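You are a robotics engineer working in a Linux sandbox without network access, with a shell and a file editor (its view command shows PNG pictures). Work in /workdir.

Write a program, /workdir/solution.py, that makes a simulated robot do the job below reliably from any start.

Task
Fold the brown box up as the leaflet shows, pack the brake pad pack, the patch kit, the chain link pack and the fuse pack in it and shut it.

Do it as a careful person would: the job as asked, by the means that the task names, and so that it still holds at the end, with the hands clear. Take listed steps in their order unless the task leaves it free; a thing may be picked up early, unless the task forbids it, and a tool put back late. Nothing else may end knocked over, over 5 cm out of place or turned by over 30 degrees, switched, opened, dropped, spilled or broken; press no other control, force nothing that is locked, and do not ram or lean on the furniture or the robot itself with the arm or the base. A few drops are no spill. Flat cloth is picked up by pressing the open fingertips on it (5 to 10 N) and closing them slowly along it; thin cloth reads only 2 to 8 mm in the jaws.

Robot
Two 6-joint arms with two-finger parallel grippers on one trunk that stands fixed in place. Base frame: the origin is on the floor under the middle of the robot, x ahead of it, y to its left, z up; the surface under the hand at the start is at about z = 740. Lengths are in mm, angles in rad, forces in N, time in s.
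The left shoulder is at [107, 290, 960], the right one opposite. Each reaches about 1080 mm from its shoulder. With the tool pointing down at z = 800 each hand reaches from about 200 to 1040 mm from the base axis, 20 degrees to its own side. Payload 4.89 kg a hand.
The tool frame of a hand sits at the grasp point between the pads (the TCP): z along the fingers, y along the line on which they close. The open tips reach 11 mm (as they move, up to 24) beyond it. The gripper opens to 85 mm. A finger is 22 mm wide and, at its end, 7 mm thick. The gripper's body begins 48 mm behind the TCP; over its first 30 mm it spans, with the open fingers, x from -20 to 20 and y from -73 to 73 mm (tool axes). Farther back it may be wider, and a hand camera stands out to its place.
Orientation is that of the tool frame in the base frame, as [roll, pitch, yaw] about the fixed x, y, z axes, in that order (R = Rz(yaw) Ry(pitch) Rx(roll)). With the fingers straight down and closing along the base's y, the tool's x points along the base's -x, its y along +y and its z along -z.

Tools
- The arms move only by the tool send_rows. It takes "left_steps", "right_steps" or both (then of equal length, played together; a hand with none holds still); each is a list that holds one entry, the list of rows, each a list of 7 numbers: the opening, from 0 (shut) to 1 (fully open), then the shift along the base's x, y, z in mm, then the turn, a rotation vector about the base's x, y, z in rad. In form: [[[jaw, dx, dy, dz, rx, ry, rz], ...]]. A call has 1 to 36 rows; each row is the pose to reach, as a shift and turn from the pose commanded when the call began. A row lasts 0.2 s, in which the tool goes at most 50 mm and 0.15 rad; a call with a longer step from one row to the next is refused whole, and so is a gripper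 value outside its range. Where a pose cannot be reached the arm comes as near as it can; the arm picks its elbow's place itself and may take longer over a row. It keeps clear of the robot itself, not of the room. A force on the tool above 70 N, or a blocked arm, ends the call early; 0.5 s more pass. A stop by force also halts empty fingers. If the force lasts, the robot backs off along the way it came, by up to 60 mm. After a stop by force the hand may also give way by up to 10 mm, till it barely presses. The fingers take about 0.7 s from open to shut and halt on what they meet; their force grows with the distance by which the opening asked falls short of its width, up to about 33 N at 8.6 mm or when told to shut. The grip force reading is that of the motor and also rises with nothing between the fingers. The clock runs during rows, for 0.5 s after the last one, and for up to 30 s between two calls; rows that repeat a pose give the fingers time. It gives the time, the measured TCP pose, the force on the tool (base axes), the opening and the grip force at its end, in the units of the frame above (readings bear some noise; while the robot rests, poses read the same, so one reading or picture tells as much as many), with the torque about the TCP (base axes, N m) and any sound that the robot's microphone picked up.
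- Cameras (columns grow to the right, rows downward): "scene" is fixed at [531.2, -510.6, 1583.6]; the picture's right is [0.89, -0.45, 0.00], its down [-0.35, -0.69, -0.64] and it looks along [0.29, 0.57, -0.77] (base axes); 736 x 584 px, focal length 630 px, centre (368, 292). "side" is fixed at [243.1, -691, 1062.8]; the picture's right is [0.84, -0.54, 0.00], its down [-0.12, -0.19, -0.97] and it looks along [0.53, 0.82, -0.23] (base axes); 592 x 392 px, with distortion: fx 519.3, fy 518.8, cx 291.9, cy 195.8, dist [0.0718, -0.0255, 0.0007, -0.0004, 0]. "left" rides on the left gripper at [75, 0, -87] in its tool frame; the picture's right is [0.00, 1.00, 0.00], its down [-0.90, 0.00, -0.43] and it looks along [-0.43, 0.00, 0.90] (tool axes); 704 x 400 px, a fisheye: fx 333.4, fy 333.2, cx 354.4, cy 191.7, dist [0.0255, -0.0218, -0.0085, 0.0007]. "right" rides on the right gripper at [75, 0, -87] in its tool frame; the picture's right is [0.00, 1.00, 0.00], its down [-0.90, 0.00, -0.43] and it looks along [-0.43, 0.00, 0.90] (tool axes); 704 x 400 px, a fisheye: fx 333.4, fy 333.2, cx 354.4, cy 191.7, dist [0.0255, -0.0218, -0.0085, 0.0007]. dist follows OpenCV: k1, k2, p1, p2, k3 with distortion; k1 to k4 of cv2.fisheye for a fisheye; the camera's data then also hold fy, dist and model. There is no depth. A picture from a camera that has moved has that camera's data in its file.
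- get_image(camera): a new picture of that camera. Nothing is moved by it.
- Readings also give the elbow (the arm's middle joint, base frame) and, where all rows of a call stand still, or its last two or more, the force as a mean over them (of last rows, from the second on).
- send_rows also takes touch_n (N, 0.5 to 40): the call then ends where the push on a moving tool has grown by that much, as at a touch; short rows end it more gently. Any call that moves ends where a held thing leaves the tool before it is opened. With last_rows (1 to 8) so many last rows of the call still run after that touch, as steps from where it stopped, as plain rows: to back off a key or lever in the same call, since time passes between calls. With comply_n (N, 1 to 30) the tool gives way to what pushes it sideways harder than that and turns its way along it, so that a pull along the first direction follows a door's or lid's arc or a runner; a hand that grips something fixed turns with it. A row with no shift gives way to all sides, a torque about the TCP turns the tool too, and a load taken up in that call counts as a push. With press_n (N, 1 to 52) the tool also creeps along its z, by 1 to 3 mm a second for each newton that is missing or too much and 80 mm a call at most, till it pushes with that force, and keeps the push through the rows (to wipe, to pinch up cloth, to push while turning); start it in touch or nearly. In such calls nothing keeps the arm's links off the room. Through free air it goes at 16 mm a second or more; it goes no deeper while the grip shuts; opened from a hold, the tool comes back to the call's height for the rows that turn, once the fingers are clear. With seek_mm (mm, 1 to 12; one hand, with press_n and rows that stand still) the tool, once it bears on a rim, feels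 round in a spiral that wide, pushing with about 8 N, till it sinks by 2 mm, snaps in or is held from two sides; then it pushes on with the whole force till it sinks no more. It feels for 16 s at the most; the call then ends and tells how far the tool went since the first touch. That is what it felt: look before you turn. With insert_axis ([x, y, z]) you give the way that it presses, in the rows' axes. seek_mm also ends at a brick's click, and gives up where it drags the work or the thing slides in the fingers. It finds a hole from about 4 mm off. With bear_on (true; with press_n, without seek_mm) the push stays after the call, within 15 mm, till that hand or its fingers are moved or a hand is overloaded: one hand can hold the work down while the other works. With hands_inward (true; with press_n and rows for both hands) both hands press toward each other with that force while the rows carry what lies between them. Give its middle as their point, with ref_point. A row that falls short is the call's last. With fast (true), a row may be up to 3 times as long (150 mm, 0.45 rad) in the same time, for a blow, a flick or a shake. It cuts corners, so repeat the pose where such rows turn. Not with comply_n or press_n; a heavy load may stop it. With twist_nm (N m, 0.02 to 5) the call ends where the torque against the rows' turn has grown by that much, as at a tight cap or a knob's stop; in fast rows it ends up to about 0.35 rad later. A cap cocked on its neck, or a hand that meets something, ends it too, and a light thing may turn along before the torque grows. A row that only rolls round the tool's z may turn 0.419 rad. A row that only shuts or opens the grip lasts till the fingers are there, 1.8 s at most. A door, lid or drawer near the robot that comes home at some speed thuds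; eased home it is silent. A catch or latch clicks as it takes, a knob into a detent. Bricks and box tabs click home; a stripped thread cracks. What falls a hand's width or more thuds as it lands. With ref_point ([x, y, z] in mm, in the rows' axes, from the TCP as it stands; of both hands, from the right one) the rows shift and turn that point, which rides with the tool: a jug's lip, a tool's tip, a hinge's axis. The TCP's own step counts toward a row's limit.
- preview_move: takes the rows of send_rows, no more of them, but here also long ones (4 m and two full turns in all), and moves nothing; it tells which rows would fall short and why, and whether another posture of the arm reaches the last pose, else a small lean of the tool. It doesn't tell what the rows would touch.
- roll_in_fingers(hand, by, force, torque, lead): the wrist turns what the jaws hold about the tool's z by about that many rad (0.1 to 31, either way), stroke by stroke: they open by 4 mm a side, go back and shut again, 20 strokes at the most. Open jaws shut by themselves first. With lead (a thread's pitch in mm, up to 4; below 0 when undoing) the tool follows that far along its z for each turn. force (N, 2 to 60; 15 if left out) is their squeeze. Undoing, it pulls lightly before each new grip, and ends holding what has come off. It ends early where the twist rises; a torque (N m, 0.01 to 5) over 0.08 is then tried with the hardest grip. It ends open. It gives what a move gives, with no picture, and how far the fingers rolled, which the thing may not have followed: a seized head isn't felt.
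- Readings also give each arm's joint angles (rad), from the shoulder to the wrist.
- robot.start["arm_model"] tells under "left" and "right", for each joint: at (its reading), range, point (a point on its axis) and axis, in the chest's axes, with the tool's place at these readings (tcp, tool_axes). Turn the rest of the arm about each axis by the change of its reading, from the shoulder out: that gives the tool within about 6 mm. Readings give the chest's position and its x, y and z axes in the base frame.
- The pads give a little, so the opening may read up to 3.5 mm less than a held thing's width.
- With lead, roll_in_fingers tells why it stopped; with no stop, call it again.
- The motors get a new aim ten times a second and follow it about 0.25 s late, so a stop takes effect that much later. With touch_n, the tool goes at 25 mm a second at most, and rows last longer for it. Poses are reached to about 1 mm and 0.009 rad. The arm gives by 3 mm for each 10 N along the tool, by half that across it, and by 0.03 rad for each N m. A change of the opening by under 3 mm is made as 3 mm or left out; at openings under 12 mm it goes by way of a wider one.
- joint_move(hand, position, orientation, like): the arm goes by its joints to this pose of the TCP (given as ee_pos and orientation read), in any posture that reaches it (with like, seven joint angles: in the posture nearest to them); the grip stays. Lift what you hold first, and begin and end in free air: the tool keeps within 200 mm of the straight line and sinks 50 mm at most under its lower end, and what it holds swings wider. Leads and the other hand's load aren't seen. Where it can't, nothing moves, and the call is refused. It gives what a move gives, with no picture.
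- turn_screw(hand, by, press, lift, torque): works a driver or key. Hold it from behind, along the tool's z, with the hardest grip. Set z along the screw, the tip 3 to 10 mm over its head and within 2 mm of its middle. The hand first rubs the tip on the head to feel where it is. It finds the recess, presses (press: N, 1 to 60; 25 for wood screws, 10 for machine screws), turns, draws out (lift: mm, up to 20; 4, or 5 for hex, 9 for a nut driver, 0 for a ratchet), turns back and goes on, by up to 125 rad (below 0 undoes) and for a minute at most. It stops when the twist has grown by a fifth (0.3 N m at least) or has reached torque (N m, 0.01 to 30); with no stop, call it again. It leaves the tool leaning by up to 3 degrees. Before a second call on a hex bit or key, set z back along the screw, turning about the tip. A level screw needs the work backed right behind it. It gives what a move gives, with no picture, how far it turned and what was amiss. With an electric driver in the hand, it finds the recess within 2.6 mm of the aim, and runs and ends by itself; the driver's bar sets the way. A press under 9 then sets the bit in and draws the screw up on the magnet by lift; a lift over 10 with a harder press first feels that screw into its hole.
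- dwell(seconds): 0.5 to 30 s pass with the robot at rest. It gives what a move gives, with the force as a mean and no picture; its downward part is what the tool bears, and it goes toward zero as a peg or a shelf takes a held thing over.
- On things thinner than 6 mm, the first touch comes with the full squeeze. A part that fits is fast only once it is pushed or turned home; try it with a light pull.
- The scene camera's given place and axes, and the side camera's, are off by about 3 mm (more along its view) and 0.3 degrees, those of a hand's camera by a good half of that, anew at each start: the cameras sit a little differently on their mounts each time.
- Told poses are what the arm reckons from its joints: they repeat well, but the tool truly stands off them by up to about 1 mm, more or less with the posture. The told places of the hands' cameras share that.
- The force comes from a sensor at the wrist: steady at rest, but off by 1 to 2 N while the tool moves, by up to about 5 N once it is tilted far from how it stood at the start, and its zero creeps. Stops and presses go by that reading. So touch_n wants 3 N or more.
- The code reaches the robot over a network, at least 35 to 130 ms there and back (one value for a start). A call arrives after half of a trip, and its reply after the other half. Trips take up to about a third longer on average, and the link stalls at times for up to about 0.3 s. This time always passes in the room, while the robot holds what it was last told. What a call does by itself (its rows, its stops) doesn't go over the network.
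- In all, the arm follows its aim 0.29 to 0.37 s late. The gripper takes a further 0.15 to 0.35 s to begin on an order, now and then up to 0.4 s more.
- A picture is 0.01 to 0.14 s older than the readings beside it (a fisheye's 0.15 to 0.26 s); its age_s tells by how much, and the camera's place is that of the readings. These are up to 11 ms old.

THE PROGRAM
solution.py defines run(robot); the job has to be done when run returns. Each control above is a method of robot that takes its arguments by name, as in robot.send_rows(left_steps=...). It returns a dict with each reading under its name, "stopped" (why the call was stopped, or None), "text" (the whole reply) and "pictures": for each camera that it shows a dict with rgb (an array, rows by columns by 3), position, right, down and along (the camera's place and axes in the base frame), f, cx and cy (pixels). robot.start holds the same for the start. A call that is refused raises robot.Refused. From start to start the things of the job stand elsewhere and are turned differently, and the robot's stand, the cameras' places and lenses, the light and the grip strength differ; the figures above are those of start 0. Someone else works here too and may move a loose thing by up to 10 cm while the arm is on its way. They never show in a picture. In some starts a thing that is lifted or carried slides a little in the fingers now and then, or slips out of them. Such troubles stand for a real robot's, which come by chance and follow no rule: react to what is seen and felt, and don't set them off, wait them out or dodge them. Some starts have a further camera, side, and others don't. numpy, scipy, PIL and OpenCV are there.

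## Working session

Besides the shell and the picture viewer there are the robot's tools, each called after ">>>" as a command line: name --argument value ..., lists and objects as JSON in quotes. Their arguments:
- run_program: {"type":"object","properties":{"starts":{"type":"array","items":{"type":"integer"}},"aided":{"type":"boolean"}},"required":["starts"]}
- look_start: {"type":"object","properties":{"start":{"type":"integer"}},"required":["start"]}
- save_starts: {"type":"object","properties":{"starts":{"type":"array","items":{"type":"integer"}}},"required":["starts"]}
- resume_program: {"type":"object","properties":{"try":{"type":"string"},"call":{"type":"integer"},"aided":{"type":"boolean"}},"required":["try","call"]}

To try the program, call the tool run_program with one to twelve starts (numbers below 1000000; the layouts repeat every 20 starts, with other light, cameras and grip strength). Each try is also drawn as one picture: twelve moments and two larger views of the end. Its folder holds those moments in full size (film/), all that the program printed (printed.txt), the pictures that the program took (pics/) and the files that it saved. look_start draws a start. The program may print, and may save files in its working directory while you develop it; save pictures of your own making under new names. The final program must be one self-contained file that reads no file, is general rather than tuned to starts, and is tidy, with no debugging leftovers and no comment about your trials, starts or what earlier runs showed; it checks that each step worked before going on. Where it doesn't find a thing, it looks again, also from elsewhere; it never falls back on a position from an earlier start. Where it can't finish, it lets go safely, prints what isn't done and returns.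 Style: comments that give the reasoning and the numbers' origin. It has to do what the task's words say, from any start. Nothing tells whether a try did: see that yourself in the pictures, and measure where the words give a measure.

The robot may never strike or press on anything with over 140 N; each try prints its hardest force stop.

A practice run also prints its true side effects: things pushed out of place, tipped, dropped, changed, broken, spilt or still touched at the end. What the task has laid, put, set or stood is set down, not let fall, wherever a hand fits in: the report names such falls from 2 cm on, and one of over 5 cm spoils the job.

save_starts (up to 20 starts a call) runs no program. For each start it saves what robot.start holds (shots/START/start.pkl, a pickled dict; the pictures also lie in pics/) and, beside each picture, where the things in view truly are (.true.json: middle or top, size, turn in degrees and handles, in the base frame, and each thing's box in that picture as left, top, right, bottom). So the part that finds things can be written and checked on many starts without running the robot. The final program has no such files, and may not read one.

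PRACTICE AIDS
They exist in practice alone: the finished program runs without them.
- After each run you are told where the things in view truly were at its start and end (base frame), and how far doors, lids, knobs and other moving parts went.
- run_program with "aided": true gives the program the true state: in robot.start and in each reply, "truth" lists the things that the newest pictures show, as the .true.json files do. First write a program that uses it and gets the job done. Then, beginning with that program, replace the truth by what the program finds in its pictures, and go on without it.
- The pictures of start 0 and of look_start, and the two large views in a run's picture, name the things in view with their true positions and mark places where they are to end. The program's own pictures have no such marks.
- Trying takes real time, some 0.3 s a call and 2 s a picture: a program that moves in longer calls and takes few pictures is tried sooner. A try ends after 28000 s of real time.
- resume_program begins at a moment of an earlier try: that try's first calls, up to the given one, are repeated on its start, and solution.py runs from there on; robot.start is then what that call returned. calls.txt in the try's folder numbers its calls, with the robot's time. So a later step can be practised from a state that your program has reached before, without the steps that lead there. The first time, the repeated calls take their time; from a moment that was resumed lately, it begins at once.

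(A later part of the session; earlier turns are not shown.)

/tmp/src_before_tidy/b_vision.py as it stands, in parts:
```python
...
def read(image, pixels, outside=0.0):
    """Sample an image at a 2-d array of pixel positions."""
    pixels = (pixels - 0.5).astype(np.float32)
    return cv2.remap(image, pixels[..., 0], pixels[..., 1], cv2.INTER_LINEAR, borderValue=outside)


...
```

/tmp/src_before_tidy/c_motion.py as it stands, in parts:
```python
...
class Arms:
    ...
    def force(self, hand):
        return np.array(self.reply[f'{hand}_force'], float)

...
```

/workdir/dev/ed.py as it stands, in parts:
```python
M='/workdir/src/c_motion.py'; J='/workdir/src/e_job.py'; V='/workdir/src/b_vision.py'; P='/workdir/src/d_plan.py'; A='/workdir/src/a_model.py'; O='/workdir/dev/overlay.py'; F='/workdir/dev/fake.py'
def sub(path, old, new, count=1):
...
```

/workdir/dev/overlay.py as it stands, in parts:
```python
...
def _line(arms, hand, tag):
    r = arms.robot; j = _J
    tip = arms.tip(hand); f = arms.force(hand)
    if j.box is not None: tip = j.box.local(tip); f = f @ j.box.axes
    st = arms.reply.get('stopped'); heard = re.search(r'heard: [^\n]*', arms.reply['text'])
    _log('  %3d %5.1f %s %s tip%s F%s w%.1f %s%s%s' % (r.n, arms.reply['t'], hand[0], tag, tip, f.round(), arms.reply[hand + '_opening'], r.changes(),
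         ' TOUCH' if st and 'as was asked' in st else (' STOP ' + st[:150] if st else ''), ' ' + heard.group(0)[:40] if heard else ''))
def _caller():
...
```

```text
truly, parts that move: brown box back wall turns from 90 (shut) to 0 (open) degrees: -0 at the start, -1.8 to 90.5 on the way, 87.4 at the end; brown box right back ear turns from 90 (shut) to 0 (open) degrees: 0 at the start, -45.8 to 151.9 on the way, 89.4 at the end; brown box left back ear turns from 90 (shut) to 0 (open) degrees: 0 at the start, -54.2 to 151.6 on the way, 89.4 at the end; brown box right side turns from 90 (shut) to 0 (open) degrees: 0 at the start, 0 to 151.1 on the way, 89.6 at the end; brown box lid turns from 90 (shut) to 0 (open) degrees: 0 at the start, -0.4 to 92.3 on the way, 92.3 at the end; brown box left side turns from 90 (shut) to 0 (open) degrees: 0 at the start, 0 to 153.5 on the way, 89.8 at the end; brown box right lid wing turns from 90 (shut) to 0 (open) degrees: 0 at the start, 0 to 156.2 on the way, 91.2 at the end; brown box left lid wing turns from 90 (shut) to 0 (open) degrees: 0 at the start, 0 to 159.2 on the way, 92.8 at the end
The box is folded, packed and shut.

start 103: the program ran to its end; ended at 881 s after 343 calls; force stops 0; side effects: none; picture: runs/041_start103/film.png
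truly, at the start (base frame, mm): brown box middle [681.0, 115.0, 741.0], turned -170.0 degrees; brake pad pack middle [707.0, 381.0, 750.0], turned 162.0 degrees; brown box inside top [681.0, 113.0, 743.0], turned -170.0 degrees; patch kit middle [843.0, 440.0, 750.0], turned -76.0 degrees; chain link pack middle [857.0, 278.0, 749.0], turned -103.0 degrees; fuse pack middle [945.0, 416.0, 749.0], turned 73.0 degrees; brown box inner wall middle [652.0, 279.0, 741.0], turned to -0.0 degrees (shut 90.0, open 0.0); brown box right front ear middle [542.0, 205.0, 741.0], turned to -0.0 degrees (shut 90.0, open 0.0); brown box wall top middle [656.0, 252.0, 741.0], turned to -0.0 degrees (shut 90.0, open 0.0); brown box front wall middle [661.0, 225.0, 741.0], turned to -0.0 degrees (shut 90.0, open 0.0); brown box right back ear middle [581.0, -15.0, 741.0], turned to 0.0 degrees (shut 90.0, open 0.0); brown box right lid wing middle [610.0, -121.0, 741.0], turned to 0.0 degrees (shut 90.0, open 0.0); brown box right side middle [561.0, 94.0, 741.0], turned to 0.0 degrees (shut 90.0, open 0.0); brown box back wall middle [700.0, 5.0, 741.0], turned to -0.0 degrees (shut 90.0, open 0.0); brown box lid middle [718.0, -99.0, 741.0], turned to 0.0 degrees (shut 90.0, open 0.0); brown box left front ear middle [780.0, 247.0, 741.0], turned to -0.0 degrees (shut 90.0, open 0.0)
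truly, at the end (base frame, mm): brown box middle [684.0, 114.0, 741.0], turned -173.0 degrees; brake pad pack middle [650.0, 77.0, 753.0], turned -173.0 degrees; brown box inside top [684.0, 112.0, 743.0], turned -173.0 degrees; patch kit middle [717.0, 153.0, 753.0], turned 7.0 degrees; chain link pack middle [640.0, 144.0, 752.0], turned -172.0 degrees; fuse pack middle [726.0, 87.0, 752.0], turned -173.0 degrees; brown box wall top middle [673.0, 197.0, 790.0], turned to 92.6 degrees (shut 90.0, open 0.0); brown box right front ear middle [607.0, 188.0, 766.0], turned to 89.6 degrees (shut 90.0, open 0.0); brown box front wall middle [673.0, 200.0, 766.0], turned to 89.4 degrees (shut 90.0, open 0.0); brown box lid flap middle [675.0, 189.0, 768.0], turned to 86.3 degrees (shut 90.0, open 0.0); brown box inner wall middle [674.0, 193.0, 766.0], turned to 86.5 degrees (shut 90.0, open 0.0); brown box lid middle [685.0, 107.0, 789.0], turned to 93.3 degrees (shut 90.0, open 0.0); brown box left front ear middle [740.0, 205.0, 766.0], turned to 89.6 degrees (shut 90.0, open 0.0); brown box right lid wing middle [594.0, 98.0, 770.0], turned to 90.3 degrees (shut 90.0, open 0.0); brown box right side middle [588.0, 101.0, 766.0], turned to 89.7 degrees (shut 90.0, open 0.0); brown box back wall middle [696.0, 27.0, 766.0], turned to 87.5 degrees (shut 90.0, open 0.0)
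truly, parts that move: brown box inner wall turns from 90 (shut) to 0 (open) degrees: -0 at the start, -0 to 137 on the way, 86.5 at the end; brown box right front ear turns from 90 (shut) to 0 (open) degrees: -0 at the start, -44 to 151.2 on the way, 89.6 at the end; brown box wall top turns from 90 (shut) to 0 (open) degrees: -0 at the start, -1.2 to 95 on the way, 92.6 at the end; brown box front wall turns from 90 (shut) to 0 (open) degrees: -0 at the start, -0.2 to 90.6 on the way, 89.4 at the end; brown box right back ear turns from 90 (shut) to 0 (open) degrees: 0 at the start, -43.9 to 151.9 on the way, 89.4 at the end; brown box right lid wing turns from 90 (shut) to 0 (open) degrees: 0 at the start, 0 to 154.5 on the way, 90.3 at the end; brown box right side turns from 90 (shut) to 0 (open) degrees: 0 at the start, 0 to 150.6 on the way, 89.7 at the end; brown box back wall turns from 90 (shut) to 0 (open) degrees: -0 at the start, -1.1 to 90.5 on the way, 87.5 at the end
The box is folded, packed and shut.

start 104: the program ran to its end; ended at 806 s after 312 calls; force stops 0; side effects: none; picture: runs/041_start104/film.png
truly, at the start (base frame, mm): brown box middle [545.0, 73.0, 741.0], turned -171.0 degrees; brake pad pack middle [493.0, 322.0, 750.0], turned 130.0 degrees; brown box inside top [545.0, 71.0, 743.0], turned -171.0 degrees; patch kit middle [657.0, 532.0, 750.0], turned -102.0 degrees; chain link pack middle [714.0, 300.0, 749.0], turned -15.0 degrees; fuse pack middle [586.0, 395.0, 749.0], turned -88.0 degrees; brown box back wall middle [563.0, -37.0, 741.0], turned to -0.0 degrees (shut 90.0, open 0.0); brown box lid middle [580.0, -142.0, 741.0], turned to 0.0 degrees (shut 90.0, open 0.0); brown box right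 back ear middle [443.0, -56.0, 741.0], turned to 0.0 degrees (shut 90.0, open 0.0); brown box left back ear middle [682.0, -17.0, 741.0], turned to 0.0 degrees (shut 90.0, open 0.0); brown box right side middle [425.0, 53.0, 741.0], turned to 0.0 degrees (shut 90.0, open 0.0); brown box left side middle [664.0, 92.0, 741.0], turned to 0.0 degrees (shut 90.0, open 0.0); brown box right lid wing middle [471.0, -163.0, 741.0], turned to 0.0 degrees (shut 90.0, open 0.0); brown box left lid wing middle [690.0, -127.0, 741.0], turned to 0.0 degrees (shut 90.0, open 0.0); brown box front wall middle [527.0, 182.0, 741.0], turned to -0.0 degrees (shut 90.0, open 0.0); brown box lid flap middle [597.0, -242.0, 741.0], turned to 0.0 degrees (shut 90.0, open 0.0)
truly, at the end (base frame, mm): brown box middle [518.0, 63.0, 741.0], turned -176.0 degrees; brake pad pack middle [481.0, 30.0, 753.0], turned -175.0 degrees; brown box inside top [518.0, 61.0, 743.0], turned -176.0 degrees; patch kit middle [551.0, 104.0, 753.0], turned -175.0 degrees; chain link pack middle [475.0, 98.0, 752.0], turned 5.0 degrees; fuse pack middle [556.0, 35.0, 752.0], turned 5.0 degrees; brown box wall top middle [511.0, 146.0, 790.0], turned to 92.3 degrees (shut 90.0, open 0.0); brown box right front ear middle [444.0, 141.0, 766.0], turned to 89.6 degrees (shut 90.0, open 0.0); brown box front wall middle [511.0, 149.0, 766.0], turned to 89.4 degrees (shut 90.0, open 0.0); brown box lid flap middle [512.0, 138.0, 768.0], turned to 86.2 degrees (shut 90.0, open 0.0); brown box inner wall middle [512.0, 142.0, 766.0], turned to 86.9 degrees (shut 90.0, open 0.0); brown box lid middle [518.0, 55.0, 789.0], turned to 93.4 degrees (shut 90.0, open 0.0); brown box left front ear middle [578.0, 151.0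, 766.0], turned to 89.6 degrees (shut 90.0, open 0.0); brown box right lid wing middle [427.0, 51.0, 770.0], turned to 91.2 degrees (shut 90.0, open 0.0); brown box right side middle [421.0, 55.0, 766.0], turned to 89.9 degrees (shut 90.0, open 0.0); brown box back wall middle [524.0, -25.0, 766.0], turned to 87.5 degrees (shut 90.0, open 0.0)
truly, parts that move: brown box back wall turns from 90 (shut) to 0 (open) degrees: -0 at the start, -1.5 to 90.5 on the way, 87.5 at the end; brown box lid turns from 90 (shut) to 0 (open) degrees: 0 at the start, -0.6 to 93.4 on the way, 93.4 at the end; brown box right back ear turns from 90 (shut) to 0 (open) degrees: 0 at the start, -46.3 to 151.8 on the way, 89.4 at the end; brown box left back ear turns from 90 (shut) to 0 (open) degrees: 0 at the start, -49.7 to 151.8 on the way, 89.4 at the end; brown box right side turns from 90 (shut) to 0 (open) degrees: 0 at the start, 0 to 151.2 on the way, 89.9 at the end; brown box left side turns from 90 (shut) to 0 (open) degrees: 0 at the start, 0 to 152.2 on the way, 90 at the end; brown box right lid wing turns from 90 (shut) to 0 (open) degrees: 0 at the start, 0 to 155.9 on the way, 91.2 at the end; brown box left lid wing turns from 90 (shut) to 0 (open) degrees: 0 at the start, 0 to 159.9 on the way, 93.5 at the end
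The box is folded, packed and shut.

start 105: the program ran to its end; ended at 894 s after 368 calls; force stops 1, the hardest at 70 N; side effects: none; picture: runs/041_start105/film.png
truly, at the start (base frame, mm): brown box middle [540.0, 109.0, 741.0], turned 177.0 degrees; brake pad pack middle [394.0, 404.0, 750.0], turned -84.0 degrees; brown box inside top [540.0, 107.0, 743.0], turned 177.0 degrees; patch kit middle [632.0, 394.0, 750.0], turned -139.0 degrees; chain link pack middle [499.0, 366.0, 749.0], turned -22.0 degrees; fuse pack middle [719.0, 363.0, 749.0], turned -169.0 degrees; brown box right back ear middle [414.0, 4.0, 741.0], turned to 0.0 degrees (shut 90.0, open 0.0); brown box back wall middle [535.0, -2.0, 741.0], turned to -0.0 degrees (shut 90.0, open 0.0); brown box right side middle [419.0, 115.0, 741.0], turned to 0.0 degrees (shut 90.0, open 0.0); brown box right lid wing middle [419.0, -106.0, 741.0], turned to 0.0 degrees (shut 90.0, open 0.0); brown box lid middle [530.0, -108.0, 741.0], turned to 0.0 degrees (shut 90.0, open 0.0); brown box left back ear middle [655.0, -7.0, 741.0], turned to 0.0 degrees (shut 90.0, open 0.0); brown box left side middle [661.0, 103.0, 741.0], turned to 0.0 degrees (shut 90.0, open 0.0); brown box right front ear middle [424.0, 227.0, 741.0], turned to -0.0 degrees (shut 90.0, open 0.0); brown box front wall middle [545.0, 220.0, 741.0], turned to -0.0 degrees (shut 90.0, open 0.0); brown box left lid wing middle [640.0, -116.0, 741.0], turned to 0.0 degrees (shut 90.0, open 0.0)
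truly, at the end (base frame, mm): brown box middle [489.0, 124.0, 741.0], turned -179.0 degrees; brake pad pack middle [451.0, 93.0, 753.0], turned 2.0 degrees; brown box inside top [489.0, 122.0, 743.0], turned -179.0 degrees; patch kit middle [523.0, 162.0, 753.0], turned -178.0 degrees; chain link pack middle [449.0, 160.0, 752.0], turned 2.0 degrees; fuse pack middle [526.0, 95.0, 752.0], turned -178.0 degrees; brown box wall top middle [487.0, 207.0, 790.0], turned to 92.1 degrees (shut 90.0, open 0.0); brown box right front ear middle [420.0, 206.0, 766.0], turned to 89.6 degrees (shut 90.0, open 0.0); brown box front wall middle [487.0, 210.0, 766.0], turned to 89.4 degrees (shut 90.0, open 0.0); brown box lid flap middle [487.0, 199.0, 768.0], turned to 86.3 degrees (shut 90.0, open 0.0); brown box inner wall middle [487.0, 203.0, 766.0], turned to 87.1 degrees (shut 90.0, open 0.0); brown box lid middle [489.0, 116.0, 789.0], turned to 93.3 degrees (shut 90.0, open 0.0); brown box left front ear middle [554.0, 208.0, 766.0], turned to 89.6 degrees (shut 90.0, open 0.0); brown box right lid wing middle [397.0, 118.0, 770.0], turned to 91.8 degrees (shut 90.0, open 0.0); brown box right side middle [392.0, 122.0, 766.0], turned to 89.9 degrees (shut 90.0, open 0.0); brown box back wall middle [490.0, 36.0, 766.0], turned to 87.5 degrees (shut 90.0, open 0.0)
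truly, parts that move: brown box right back ear turns from 90 (shut) to 0 (open) degrees: 0 at the start, -43.3 to 150.8 on the way, 89.4 at the end; brown box back wall turns from 90 (shut) to 0 (open) degrees: -0 at the start, -2 to 90.5 on the way, 87.5 at the end; brown box right side turns from 90 (shut) to 0 (open) degrees: 0 at the start, 0 to 150.4 on the way, 89.9 at the end; brown box right lid wing turns from 90 (shut) to 0 (open) degrees: 0 at the start, 0 to 156.5 on the way, 91.8 at the end; brown box lid turns from 90 (shut) to 0 (open) degrees: 0 at the start, -0.4 to 93.3 on the way, 93.3 at the end; brown box left back ear turns from 90 (shut) to 0 (open) degrees: 0 at the start, -50.3 to 152.1 on the way, 89.4 at the end; brown box left side turns from 90 (shut) to 0 (open) degrees: 0 at the start, 0 to 152.4 on the way, 90.2 at the end; brown box right front ear turns from 90 (shut) to 0 (open) degrees: -0 at the start, -43.3 to 151.7 on the way, 89.6 at the end
fold the near side: the right hand was stopped: stopped in row 12 (left hand): the force on the tool passed its limit at 70 N (the readings are from after the stop); the commanded pose is now the measured one
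latch the inner wall: the inner wall has jammed between the fingers
pack the brake pad pack: the brake pad pack has been moved
The box is folded, packed and shut.

start 106: the program ran to its end; ended at 853 s after 334 calls; force stops 0; side effects: none; picture: runs/041_start106/film.png
truly, at the start (base frame, mm): brown box middle [582.0, 141.0, 741.0], turned 180.0 degrees; brake pad pack middle [694.0, 430.0, 750.0], turned 64.0 degrees; brown box inside top [582.0, 139.0, 743.0], turned 180.0 degrees; patch kit middle [573.0, 593.0, 750.0], turned 42.0 degrees; chain link pack middle [566.0, 372.0, 749.0], turned -77.0 degrees; fuse pack middle [800.0, 381.0, 749.0], turned 117.0 degrees; brown box back wall middle [582.0, 29.0, 741.0], turned to -0.0 degrees (shut 90.0, open 0.0); brown box right back ear middle [461.0, 30.0, 741.0], turned to 0.0 degrees (shut 90.0, open 0.0); brown box lid middle [582.0, -77.0, 741.0], turned to 0.0 degrees (shut 90.0, open 0.0); brown box right side middle [461.0, 141.0, 741.0], turned to 0.0 degrees (shut 90.0, open 0.0); brown box left back ear middle [703.0, 29.0, 741.0], turned to 0.0 degrees (shut 90.0, open 0.0); brown box right lid wing middle [471.0, -80.0, 741.0], turned to 0.0 degrees (shut 90.0, open 0.0); brown box left side middle [703.0, 140.0, 741.0], turned to 0.0 degrees (shut 90.0, open 0.0); brown box left lid wing middle [693.0, -80.0, 741.0], turned to 0.0 degrees (shut 90.0, open 0.0); brown box front wall middle [582.0, 252.0, 741.0], turned to -0.0 degrees (shut 90.0, open 0.0); brown box lid flap middle [581.0, -178.0, 741.0], turned to 0.0 degrees (shut 90.0, open 0.0)
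truly, at the end (base frame, mm): brown box middle [575.0, 116.0, 741.0], turned -180.0 degrees; brake pad pack middle [538.0, 84.0, 753.0], turned 1.0 degrees; brown box inside top [575.0, 114.0, 743.0], turned -180.0 degrees; patch kit middle [611.0, 153.0, 753.0], turned -179.0 degrees; chain link pack middle [536.0, 152.0, 752.0], turned 1.0 degrees; fuse pack middle [614.0, 85.0, 752.0], turned -180.0 degrees; brown box wall top middle [574.0, 199.0, 790.0], turned to 92.3 degrees (shut 90.0, open 0.0); brown box right front ear middle [507.0, 198.0, 766.0], turned to 89.6 degrees (shut 90.0, open 0.0); brown box front wall middle [574.0, 202.0, 766.0], turned to 89.4 degrees (shut 90.0, open 0.0); brown box lid flap middle [575.0, 191.0, 768.0], turned to 86.2 degrees (shut 90.0, open 0.0); brown box inner wall middle [574.0, 195.0, 766.0], turned to 86.8 degrees (shut 90.0, open 0.0); brown box lid middle [575.0, 108.0, 789.0], turned to 93.5 degrees (shut 90.0, open 0.0); brown box left front ear middle [642.0, 200.0, 766.0], turned to 89.6 degrees (shut 90.0, open 0.0); brown box right lid wing middle [484.0, 111.0, 770.0], turned to 91.5 degrees (shut 90.0, open 0.0); brown box right side middle [479.0, 115.0, 766.0], turned to 90.2 degrees (shut 90.0, open 0.0); brown box back wall middle [576.0, 28.0, 766.0], turned to 87.5 degrees (shut 90.0, open 0.0)
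truly, parts that move: brown box back wall turns from 90 (shut) to 0 (open) degrees: -0 at the start, -1.5 to 90.5 on the way, 87.5 at the end; brown box right back ear turns from 90 (shut) to 0 (open) degrees: 0 at the start, -53 to 152.3 on the way, 89.4 at the end; brown box lid turns from 90 (shut) to 0 (open) degrees: 0 at the start, -0.4 to 93.5 on the way, 93.5 at the end; brown box right side turns from 90 (shut) to 0 (open) degrees: 0 at the start, 0 to 153.1 on the way, 90.2 at the end; brown box left back ear turns from 90 (shut) to 0 (open) degrees: 0 at the start, -46.5 to 151.8 on the way, 89.4 at the end; brown box right lid wing turns from 90 (shut) to 0 (open) degrees: 0 at the start, 0 to 156.2 on the way, 91.5 at the end; brown box left side turns from 90 (shut) to 0 (open) degrees: 0 at the start, 0 to 151.4 on the way, 89.6 at the end; brown box left lid wing turns from 90 (shut) to 0 (open) degrees: 0 at the start, 0 to 159.5 on the way, 93.1 at the end
The box is folded, packed and shut.

start 107: the program ran to its end; ended at 803 s after 311 calls; force stops 0; side effects: none; picture: runs/041_start107/film.png
truly, at the start (base frame, mm): brown box middle [446.0, 136.0, 741.0], turned 179.0 degrees; brake pad pack middle [382.0, 441.0, 750.0], turned -110.0 degrees; brown box inside top [446.0, 134.0, 743.0], turned 179.0 degrees; patch kit middle [653.0, 438.0, 750.0], turned 33.0 degrees; chain link pack middle [517.0, 451.0, 749.0], turned 148.0 degrees; fuse pack middle [755.0, 360.0, 749.0], turned 72.0 degrees; brown box left back ear middle [565.0, 23.0, 741.0], turned to 0.0 degrees (shut 90.0, open 0.0); box leaflet middle [787.0, -12.0, 873.0], turned -105.0 degrees; brown box left lid wing middle [552.0, -87.0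, 741.0], turned to 0.0 degrees (shut 90.0, open 0.0); brown box left side middle [567.0, 134.0, 741.0], turned to 0.0 degrees (shut 90.0, open 0.0); brown box back wall middle [444.0, 25.0, 741.0], turned to -0.0 degrees (shut 90.0, open 0.0); brown box inner wall middle [449.0, 303.0, 741.0], turned to -0.0 degrees (shut 90.0, open 0.0); brown box lid middle [441.0, -81.0, 741.0], turned to 0.0 degrees (shut 90.0, open 0.0); brown box wall top middle [449.0, 275.0, 741.0], turned to -0.0 degrees (shut 90.0, open 0.0); brown box front wall middle [448.0, 247.0, 741.0], turned to -0.0 degrees (shut 90.0, open 0.0); brown box left front ear middle [569.0, 246.0, 741.0], turned to -0.0 degrees (shut 90.0, open 0.0)
truly, at the end (base frame, mm): brown box middle [456.0, 142.0, 741.0], turned -180.0 degrees; brake pad pack middle [417.0, 111.0, 753.0], turned -180.0 degrees; brown box inside top [456.0, 140.0, 743.0], turned -180.0 degrees; patch kit middle [493.0, 179.0, 753.0], turned 0.0 degrees; chain link pack middle [418.0, 179.0, 752.0], turned -180.0 degrees; fuse pack middle [494.0, 111.0, 752.0], turned 1.0 degrees; brown box wall top middle [456.0, 225.0, 790.0], turned to 92.4 degrees (shut 90.0, open 0.0); brown box right front ear middle [389.0, 225.0, 766.0], turned to 89.6 degrees (shut 90.0, open 0.0); brown box front wall middle [456.0, 228.0, 766.0], turned to 89.4 degrees (shut 90.0, open 0.0); brown box lid flap middle [456.0, 217.0, 768.0], turned to 86.5 degrees (shut 90.0, open 0.0); brown box inner wall middle [456.0, 221.0, 766.0], turned to 86.8 degrees (shut 90.0, open 0.0); brown box lid middle [456.0, 135.0, 790.0], turned to 93.2 degrees (shut 90.0, open 0.0); brown box left front ear middle [523.0, 225.0, 766.0], turned to 89.6 degrees (shut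 90.0, open 0.0); brown box right lid wing middle [364.0, 138.0, 771.0], turned to 91.2 degrees (shut 90.0, open 0.0); brown box right side middle [359.0, 142.0, 766.0], turned to 89.7 degrees (shut 90.0, open 0.0); brown box back wall middle [456.0, 54.0, 766.0], turned to 87.5 degrees (shut 90.0, open 0.0)
truly, parts that move: brown box left back ear turns from 90 (shut) to 0 (open) degrees: 0 at the start, -45.6 to 150.8 on the way, 89.4 at the end; brown box left lid wing turns from 90 (shut) to 0 (open) degrees: 0 at the start, 0 to 159.3 on the way, 92.9 at the end; brown box left side turns from 90 (shut) to 0 (open) degrees: 0 at the start, 0 to 151.1 on the way, 89.8 at the end; brown box back wall turns from 90 (shut) to 0 (open) degrees: -0 at the start, -2.1 to 90.5 on the way, 87.5 at the end; brown box inner wall turns from 90 (shut) to 0 (open) degrees: -0 at the start, -0 to 136.7 on the way, 86.8 at the end; brown box lid turns from 90 (shut) to 0 (open) degrees: 0 at the start, -0.4 to 93.2 on the way, 93.2 at the end; brown box wall top turns from 90 (shut) to 0 (open) degrees: -0 at the start, -1 to 95.1 on the way, 92.4 at the end; brown box front wall turns from 90 (shut) to 0 (open) degrees: -0 at the start, -0 to 90.6 on the way, 89.4 at the end
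The box is folded, packed and shut.

start 108: the program ran to its end; ended at 846 s after 324 calls; force stops 0; side effects: none; picture: runs/041_start108/film.png
truly, at the start (base frame, mm): brown box middle [801.0, 115.0, 741.0], turned -174.0 degrees; brake pad pack middle [711.0, 415.0, 750.0], turned 95.0 degrees; brown box inside top [802.0, 113.0, 743.0], turned -174.0 degrees; patch kit middle [939.0, 471.0, 750.0], turned 60.0 degrees; chain link pack middle [612.0, 412.0, 749.0], turned 175.0 degrees; fuse pack middle [920.0, 368.0, 749.0], turned -77.0 degrees; brown box right back ear middle [693.0, -8.0, 741.0], turned to 0.0 degrees (shut 90.0, open 0.0); brown box right side middle [681.0, 102.0, 741.0], turned to 0.0 degrees (shut 90.0, open 0.0); brown box right lid wing middle [714.0, -116.0, 741.0], turned to 0.0 degrees (shut 90.0, open 0.0); brown box right front ear middle [669.0, 214.0, 741.0], turned to -0.0 degrees (shut 90.0, open 0.0); brown box back wall middle [813.0, 4.0, 741.0], turned to -0.0 degrees (shut 90.0, open 0.0); brown box lid middle [824.0, -101.0, 741.0], turned to 0.0 degrees (shut 90.0, open 0.0)
truly, at the end (base frame, mm): brown box middle [712.0, 107.0, 741.0], turned -173.0 degrees; brake pad pack middle [677.0, 71.0, 753.0], turned -173.0 degrees; brown box inside top [712.0, 106.0, 743.0], turned -173.0 degrees; patch kit middle [744.0, 146.0, 753.0], turned -173.0 degrees; chain link pack middle [669.0, 137.0, 752.0], turned -173.0 degrees; fuse pack middle [753.0, 81.0, 752.0], turned 7.0 degrees; brown box wall top middle [702.0, 190.0, 790.0], turned to 92.9 degrees (shut 90.0, open 0.0); brown box right front ear middle [635.0, 182.0, 766.0], turned to 89.6 degrees (shut 90.0, open 0.0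); brown box front wall middle [701.0, 193.0, 766.0], turned to 89.4 degrees (shut 90.0, open 0.0); brown box inner wall middle [702.0, 186.0, 766.0], turned to 86.2 degrees (shut 90.0, open 0.0); brown box lid flap middle [703.0, 182.0, 767.0], turned to 86.0 degrees (shut 90.0, open 0.0); brown box lid middle [713.0, 100.0, 789.0], turned to 93.7 degrees (shut 90.0, open 0.0); brown box left front ear middle [769.0, 198.0, 766.0], turned to 89.6 degrees (shut 90.0, open 0.0); brown box right lid wing middle [622.0, 92.0, 770.0], turned to 91.5 degrees (shut 90.0, open 0.0); brown box right side middle [616.0, 95.0, 766.0], turned to 89.6 degrees (shut 90.0, open 0.0); brown box back wall middle [723.0, 20.0, 766.0], turned to 87.5 degrees (shut 90.0, open 0.0)
truly, parts that move: brown box right back ear turns from 90 (shut) to 0 (open) degrees: 0 at the start, -50.3 to 151.9 on the way, 89.4 at the end; brown box right side turns from 90 (shut) to 0 (open) degrees: 0 at the start, 0 to 152.3 on the way, 89.6 at the end; brown box right lid wing turns from 90 (shut) to 0 (open) degrees: 0 at the start, 0 to 156.6 on the way, 91.5 at the end; brown box right front ear turns from 90 (shut) to 0 (open) degrees: -0 at the start, -50.3 to 152.8 on the way, 89.6 at the end; brown box back wall turns from 90 (shut) to 0 (open) degrees: -0 at the start, -1.3 to 90.5 on the way, 87.5 at the end; brown box lid turns from 90 (shut) to 0 (open) degrees: 0 at the start, -0.3 to 93.7 on the way, 93.7 at the end; brown box lid flap turns from 90 (shut) to 0 (open) degrees: 0 at the start, 0 to 108.5 on the way, 86 at the end; brown box left lid wing turns from 90 (shut) to 0 (open) degrees: 0 at the start, 0 to 157.8 on the way, 92.1 at the end
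The box is folded, packed and shut.

start 109: the program ran to its end; ended at 924 s after 365 calls; force stops 0; side effects: none; picture: runs/041_start109/film.png
truly, at the start (base frame, mm): brown box middle [571.0, 4.0, 741.0], turned 151.0 degrees; brake pad pack middle [590.0, 470.0, 750.0], turned -106.0 degrees; brown box inside top [571.0, 3.0, 743.0], turned 151.0 degrees; patch kit middle [624.0, 299.0, 750.0], turned 78.0 degrees; chain link pack middle [522.0, 309.0, 749.0], turned 179.0 degrees; fuse pack middle [726.0, 228.0, 749.0], turned -175.0 degrees; brown box back wall middle [518.0, -94.0, 741.0], turned to -0.0 degrees (shut 90.0, open 0.0); brown box right side middle [465.0, 62.0, 741.0], turned to 0.0 degrees (shut 90.0, open 0.0); brown box front wall middle [625.0, 102.0, 741.0], turned to -0.0 degrees (shut 90.0, open 0.0); brown box left side middle [678.0, -54.0, 741.0], turned to 0.0 degrees (shut 90.0, open 0.0); brown box wall top middle [638.0, 126.0, 741.0], turned to -0.0 degrees (shut 90.0, open 0.0); brown box right front ear middle [519.0, 161.0, 741.0], turned to -0.0 degrees (shut 90.0, open 0.0); brown box right back ear middle [412.0, -35.0, 741.0], turned to 0.0 degrees (shut 90.0, open 0.0); brown box left back ear middle [625.0, -151.0, 741.0], turned to 0.0 degrees (shut 90.0, open 0.0); brown box inner wall middle [651.0, 150.0, 741.0], turned to -0.0 degrees (shut 90.0, open 0.0); brown box left front ear middle [731.0, 45.0, 741.0], turned to -0.0 degrees (shut 90.0, open 0.0)
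truly, at the end (base frame, mm): brown box middle [508.0, 85.0, 741.0], turned 178.0 degrees; brake pad pack middle [471.0, 56.0, 753.0], turned -2.0 degrees; brown box inside top [508.0, 84.0, 743.0], turned 178.0 degrees; patch kit middle [549.0, 121.0, 753.0], turned 178.0 degrees; chain link pack middle [471.0, 123.0, 752.0], turned 179.0 degrees; fuse pack middle [544.0, 54.0, 752.0], turned 178.0 degrees; brown box wall top middle [511.0, 169.0, 790.0], turned to 92.0 degrees (shut 90.0, open 0.0); brown box right front ear middle [444.0, 171.0, 766.0], turned to 89.6 degrees (shut 90.0, open 0.0); brown box front wall middle [511.0, 172.0, 766.0], turned to 89.4 degrees (shut 90.0, open 0.0); brown box lid flap middle [511.0, 160.0, 768.0], turned to 86.4 degrees (shut 90.0, open 0.0); brown box inner wall middle [511.0, 165.0, 766.0], turned to 87.2 degrees (shut 90.0, open 0.0); brown box lid middle [508.0, 78.0, 789.0], turned to 93.3 degrees (shut 90.0, open 0.0); brown box left front ear middle [578.0, 166.0, 766.0], turned to 89.6 degrees (shut 90.0, open 0.0); brown box right lid wing middle [417.0, 84.0, 770.0], turned to 91.3 degrees (shut 90.0, open 0.0); brown box right side middle [412.0, 88.0, 766.0], turned to 89.7 degrees (shut 90.0, open 0.0); brown box back wall middle [506.0, -2.0, 766.0], turned to 87.5 degrees (shut 90.0, open 0.0)
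truly, parts that move: brown box back wall turns from 90 (shut) to 0 (open) degrees: -0 at the start, -1.8 to 90.5 on the way, 87.5 at the end; brown box right side turns from 90 (shut) to 0 (open) degrees: 0 at the start, 0 to 151.3 on the way, 89.7 at the end; brown box front wall turns from 90 (shut) to 0 (open) degrees: -0 at the start, -0.2 to 90.6 on the way, 89.4 at the end; brown box left side turns from 90 (shut) to 0 (open) degrees: 0 at the start, 0 to 150.6 on the way, 89.7 at the end; brown box wall top turns from 90 (shut) to 0 (open) degrees: -0 at the start, -0.7 to 95.1 on the way, 92 at the end; brown box right front ear turns from 90 (shut) to 0 (open) degrees: -0 at the start, -46.5 to 151.8 on the way, 89.6 at the end; brown box right back ear turns from 90 (shut) to 0 (open) degrees: 0 at the start, -46.4 to 152.1 on the way, 89.4 at the end; brown box left back ear turns from 90 (shut) to 0 (open) degrees: 0 at the start, -43.8 to 152.2 on the way, 89.4 at the end
The box is folded, packed and shut.
```

View /workdir/runs/041_start105/film.png

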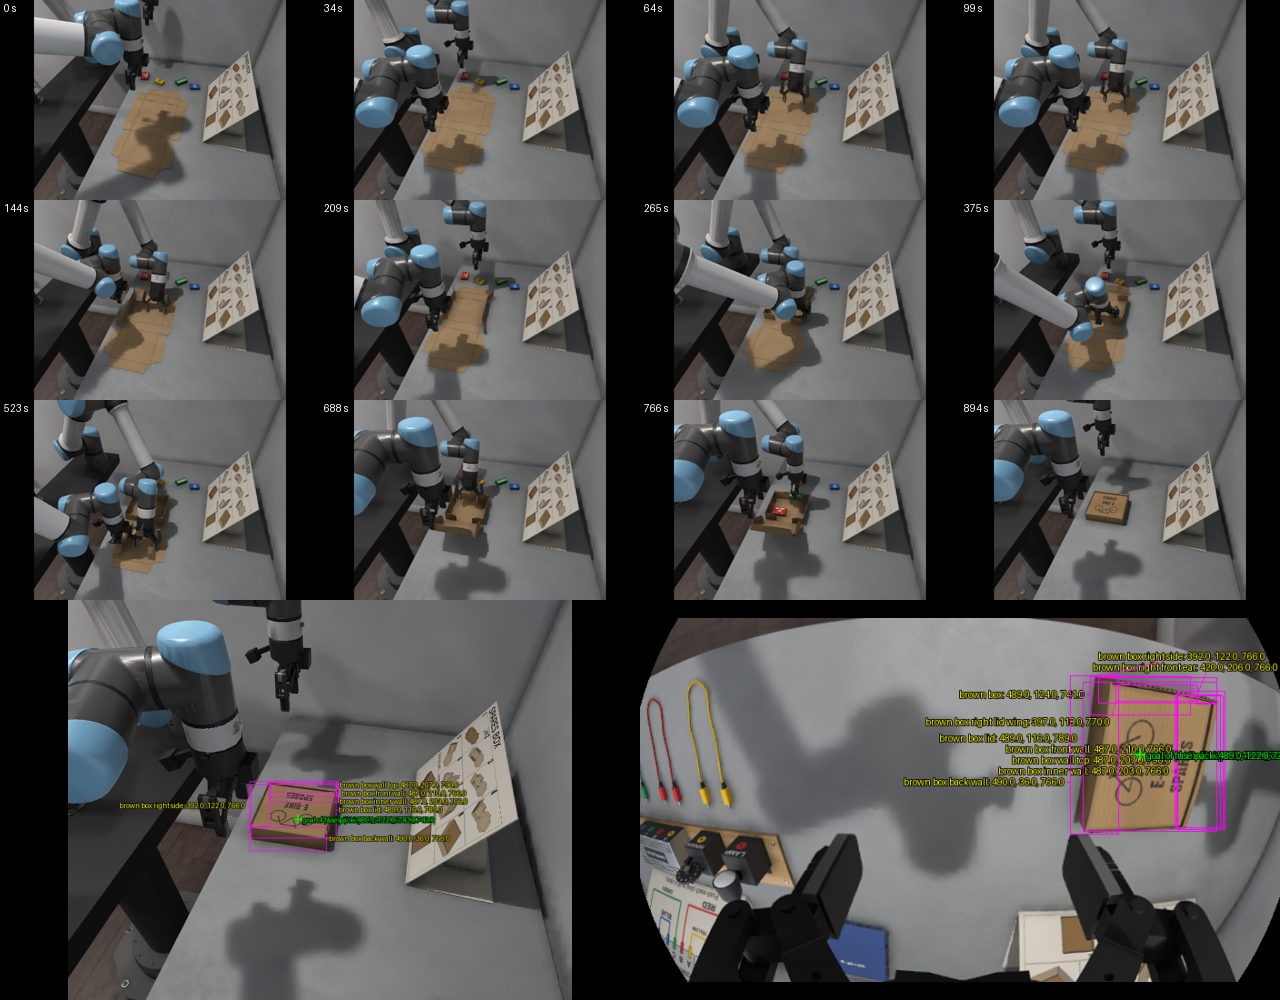

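```bash
cd /workdir
ls runs/041_start105 runs/041_start105/film; sed -n 28,50p runs/041_start105/calls.txt
```

```text
runs/041_start105:
calls.txt
film
film.png
pics
printed.txt
solution.py

runs/041_start105/film:
00_0s.png
01_34s.png
02_64s.png
03_99s.png
04_144s.png
05_209s.png
06_265s.png
07_375s.png
08_523s.png
09_688s.png
10_766s.png
11_894s.png
28 55.2 s get_image
29 57.9 s send_rows
30 58.0 s get_image
31 59.8 s send_rows
32 63.7 s send_rows
33 67.3 s send_rows
34 69.1 s send_rows
35 69.2 s get_image
36 72.1 s send_rows
37 74.4 s send_rows
38 77.2 s send_rows
39 79.4 s send_rows
40 81.1 s send_rows
41 84.0 s send_rows
42 85.2 s send_rows
43 86.5 s send_rows
44 89.3 s send_rows
45 93.2 s send_rows
46 93.3 s get_image
47 93.3 s get_image
48 95.4 s send_rows
49 99.2 s send_rows
50 102.9 s send_rows
```

```bash
cd /workdir && python3 - <<'E'
s=open('dev/overlay.py').read()
s=s.replace("""' ' + heard.group(0)[:40] if heard else ''))""","""(' ' + heard.group(0)[:40] if heard else '') + (' pinF%s' % (arms.force(j.pinned.hand) @ j.box.axes).round() if j.pinned and j.pinned.hand != hand and 'lift' in tag else '')))""")
open('dev/overlay.py','w').write(s)
E
./mk --until "fold the far side"
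```

```text
(no output)
```

>>> run_program --starts '[105]' --aided true

```text
start 105: the program ran to its end; ended at 109 s after 48 calls; force stops 0; side effects: spares box is still touched; picture: runs/042_start105/film.png
truly, at the start (base frame, mm): brown box middle [540.0, 109.0, 741.0], turned 177.0 degrees; brake pad pack middle [394.0, 404.0, 750.0], turned -84.0 degrees; brown box inside top [540.0, 107.0, 743.0], turned 177.0 degrees; patch kit middle [632.0, 394.0, 750.0], turned -139.0 degrees; chain link pack middle [499.0, 366.0, 749.0], turned -22.0 degrees; fuse pack middle [719.0, 363.0, 749.0], turned -169.0 degrees; brown box right back ear middle [414.0, 4.0, 741.0], turned to 0.0 degrees (shut 90.0, open 0.0); brown box back wall middle [535.0, -2.0, 741.0], turned to -0.0 degrees (shut 90.0, open 0.0); brown box right side middle [419.0, 115.0, 741.0], turned to 0.0 degrees (shut 90.0, open 0.0); brown box right lid wing middle [419.0, -106.0, 741.0], turned to 0.0 degrees (shut 90.0, open 0.0); brown box lid middle [530.0, -108.0, 741.0], turned to 0.0 degrees (shut 90.0, open 0.0); brown box left back ear middle [655.0, -7.0, 741.0], turned to 0.0 degrees (shut 90.0, open 0.0); brown box left side middle [661.0, 103.0, 741.0], turned to 0.0 degrees (shut 90.0, open 0.0); brown box right front ear middle [424.0, 227.0, 741.0], turned to -0.0 degrees (shut 90.0, open 0.0); brown box front wall middle [545.0, 220.0, 741.0], turned to -0.0 degrees (shut 90.0, open 0.0); brown box left lid wing middle [640.0, -116.0, 741.0], turned to 0.0 degrees (shut 90.0, open 0.0)
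truly, at the end (base frame, mm): brown box middle [481.0, 120.0, 741.0], turned 180.0 degrees; brake pad pack middle [394.0, 404.0, 750.0], turned -84.0 degrees; brown box inside top [481.0, 118.0, 743.0], turned 180.0 degrees; patch kit middle [632.0, 394.0, 750.0], turned -139.0 degrees; chain link pack middle [499.0, 366.0, 749.0], turned -22.0 degrees; fuse pack middle [719.0, 363.0, 749.0], turned -169.0 degrees; brown box left side middle [602.0, 119.0, 742.0], turned to 0.2 degrees (shut 90.0, open 0.0); brown box back wall middle [480.0, 8.0, 741.0], turned to 0.1 degrees (shut 90.0, open 0.0); brown box front wall middle [482.0, 231.0, 742.0], turned to 0.1 degrees (shut 90.0, open 0.0); brown box left back ear middle [601.0, 8.0, 742.0], turned to 0.4 degrees (shut 90.0, open 0.0); brown box left front ear middle [603.0, 231.0, 742.0], turned to 0.0 degrees (shut 90.0, open 0.0); brown box right side middle [384.0, 120.0, 766.0], turned to 88.8 degrees (shut 90.0, open 0.0); brown box wall top middle [482.0, 259.0, 742.0], turned to -0.0 degrees (shut 90.0, open 0.0); brown box inner wall middle [482.0, 286.0, 742.0], turned to -0.0 degrees (shut 90.0, open 0.0); brown box right lid wing middle [368.0, -100.0, 742.0], turned to 0.3 degrees (shut 90.0, open 0.0); brown box right back ear middle [372.0, 12.0, 766.0], turned to -24.9 degrees (shut 90.0, open 0.0)
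truly, parts that move: brown box right back ear turns from 90 (shut) to 0 (open) degrees: 0 at the start, -50.4 to 0.3 on the way, -24.9 at the end; brown box back wall turns from 90 (shut) to 0 (open) degrees: -0 at the start, -0 to 0.1 on the way, 0.1 at the end; brown box right side turns from 90 (shut) to 0 (open) degrees: 0 at the start, 0 to 152.3 on the way, 88.8 at the end; brown box right lid wing turns from 90 (shut) to 0 (open) degrees: 0 at the start, 0 to 0.3 on the way, 0.3 at the end; brown box lid turns from 90 (shut) to 0 (open) degrees: 0 at the start, -0.1 to 0 on the way, -0.1 at the end; brown box left back ear turns from 90 (shut) to 0 (open) degrees: 0 at the start, 0 to 0.4 on the way, 0.4 at the end; brown box left side turns from 90 (shut) to 0 (open) degrees: 0 at the start, 0 to 0.2 on the way, 0.2 at the end; brown box right front ear turns from 90 (shut) to 0 (open) degrees: -0 at the start, -50.5 to 0.3 on the way, -24.9 at the end
```

```bash
cd /workdir && ./lg 42 | awk '/== fold the near side/{f=1} f' | grep -v go_home | cut -c1-220
```

```text
== fold the near side (call 30, t 58)
 32 64.0 l land:966 tip[45.8 -9.6 71.3] F[2 -1 2] w85.1 
 33 67.6 l land:967 tip[45.2 -8.9 8.8] F[2 -1 2] w85.1 TOUCH
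 34 69.4 l pin:981 tip[45.2 -9.1 8.2] F[-3 -1 42] w85.5 
 35 SEE pic[11] pin:984 ok=True n210 sh0.93 sp0.27 err [-0.8 -0.9 -0.7] 0.3 0.1s 
 36 72.5 r lift_panel:1045 tip[-80.5 -9.8 14.4] F[-0 0 0] w0.0 pinF[-3 -1 42]
 37 74.7 r lift_panel:1046 tip[-79.7 -10.5 3.3] F[1 1 2] w0.0 TOUCH pinF[-3 -1 42]
 38 77.4 r lift_panel:1048 tip[-164.3 -9.9 27.7] F[-0 -1 1] w0.0 pinF[-3 -2 42]
 39 79.6 r lift_panel:1050 tip[-164.3 -10 0.7] F[0 1 1] w0.0 pinF[-2 -1 42]
 40 81.5 r lift_panel:1057 tip[-154.4 -9.5 0.9] F[-0 -0 0] w0.0 BOX 479 120 y-0.5 t0 TOUCH pinF[-0 -1 41]
 41 86.6 r lift_panel:1070 tip[-121.8 -10.8 46.5] F[-9 -5 15] w0.0 Sn=70 BOX 481 120 y-0.3 t0 pinF[4 -1 40]
 42 89.2 wait FL[4 -2 40] FR[-8 -4 14] 
 43 91.6 r lift_panel:1073 tip[-160.3 -10.4 7] F[0 -0 1] w0.0 Sn=36 pinF[3 -2 41]
 44 97.5 r fold_panel:1087 tip[-72.3 -10.3 24.4] F[-13 -4 17] w0.0 Sn=146 Enf=-23 Enb=-23
 45 104.1 wait FL[4 -2 40] FR[-6 -2 8] Sn=152 Enf=-50 Enb=-50
 46 106.5 r fold_panel:1091 tip[-142 -10.2 38.6] F[0 1 1] w0.0 Sn=89 Enf=-25 Enb=-25
 48 SEE pic[12] is_folded:949 ok=True n239 sh0.93 sp0.29 err [-0.6 -0.6 -0.7] 0.2 0.1s 
 48 FOLD near side True ['pic12 92 m0.52'] true 88.8
 done: Sn=89 Enf=-25 Enb=-25
stopped for dev
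END t 109 calls 48 cpu 3
```

```bash
cd /workdir && ./mk final && cmp solution.py /tmp/final_v1.py && echo same && wc -l solution.py
```

```text
same
1487 solution.py
```

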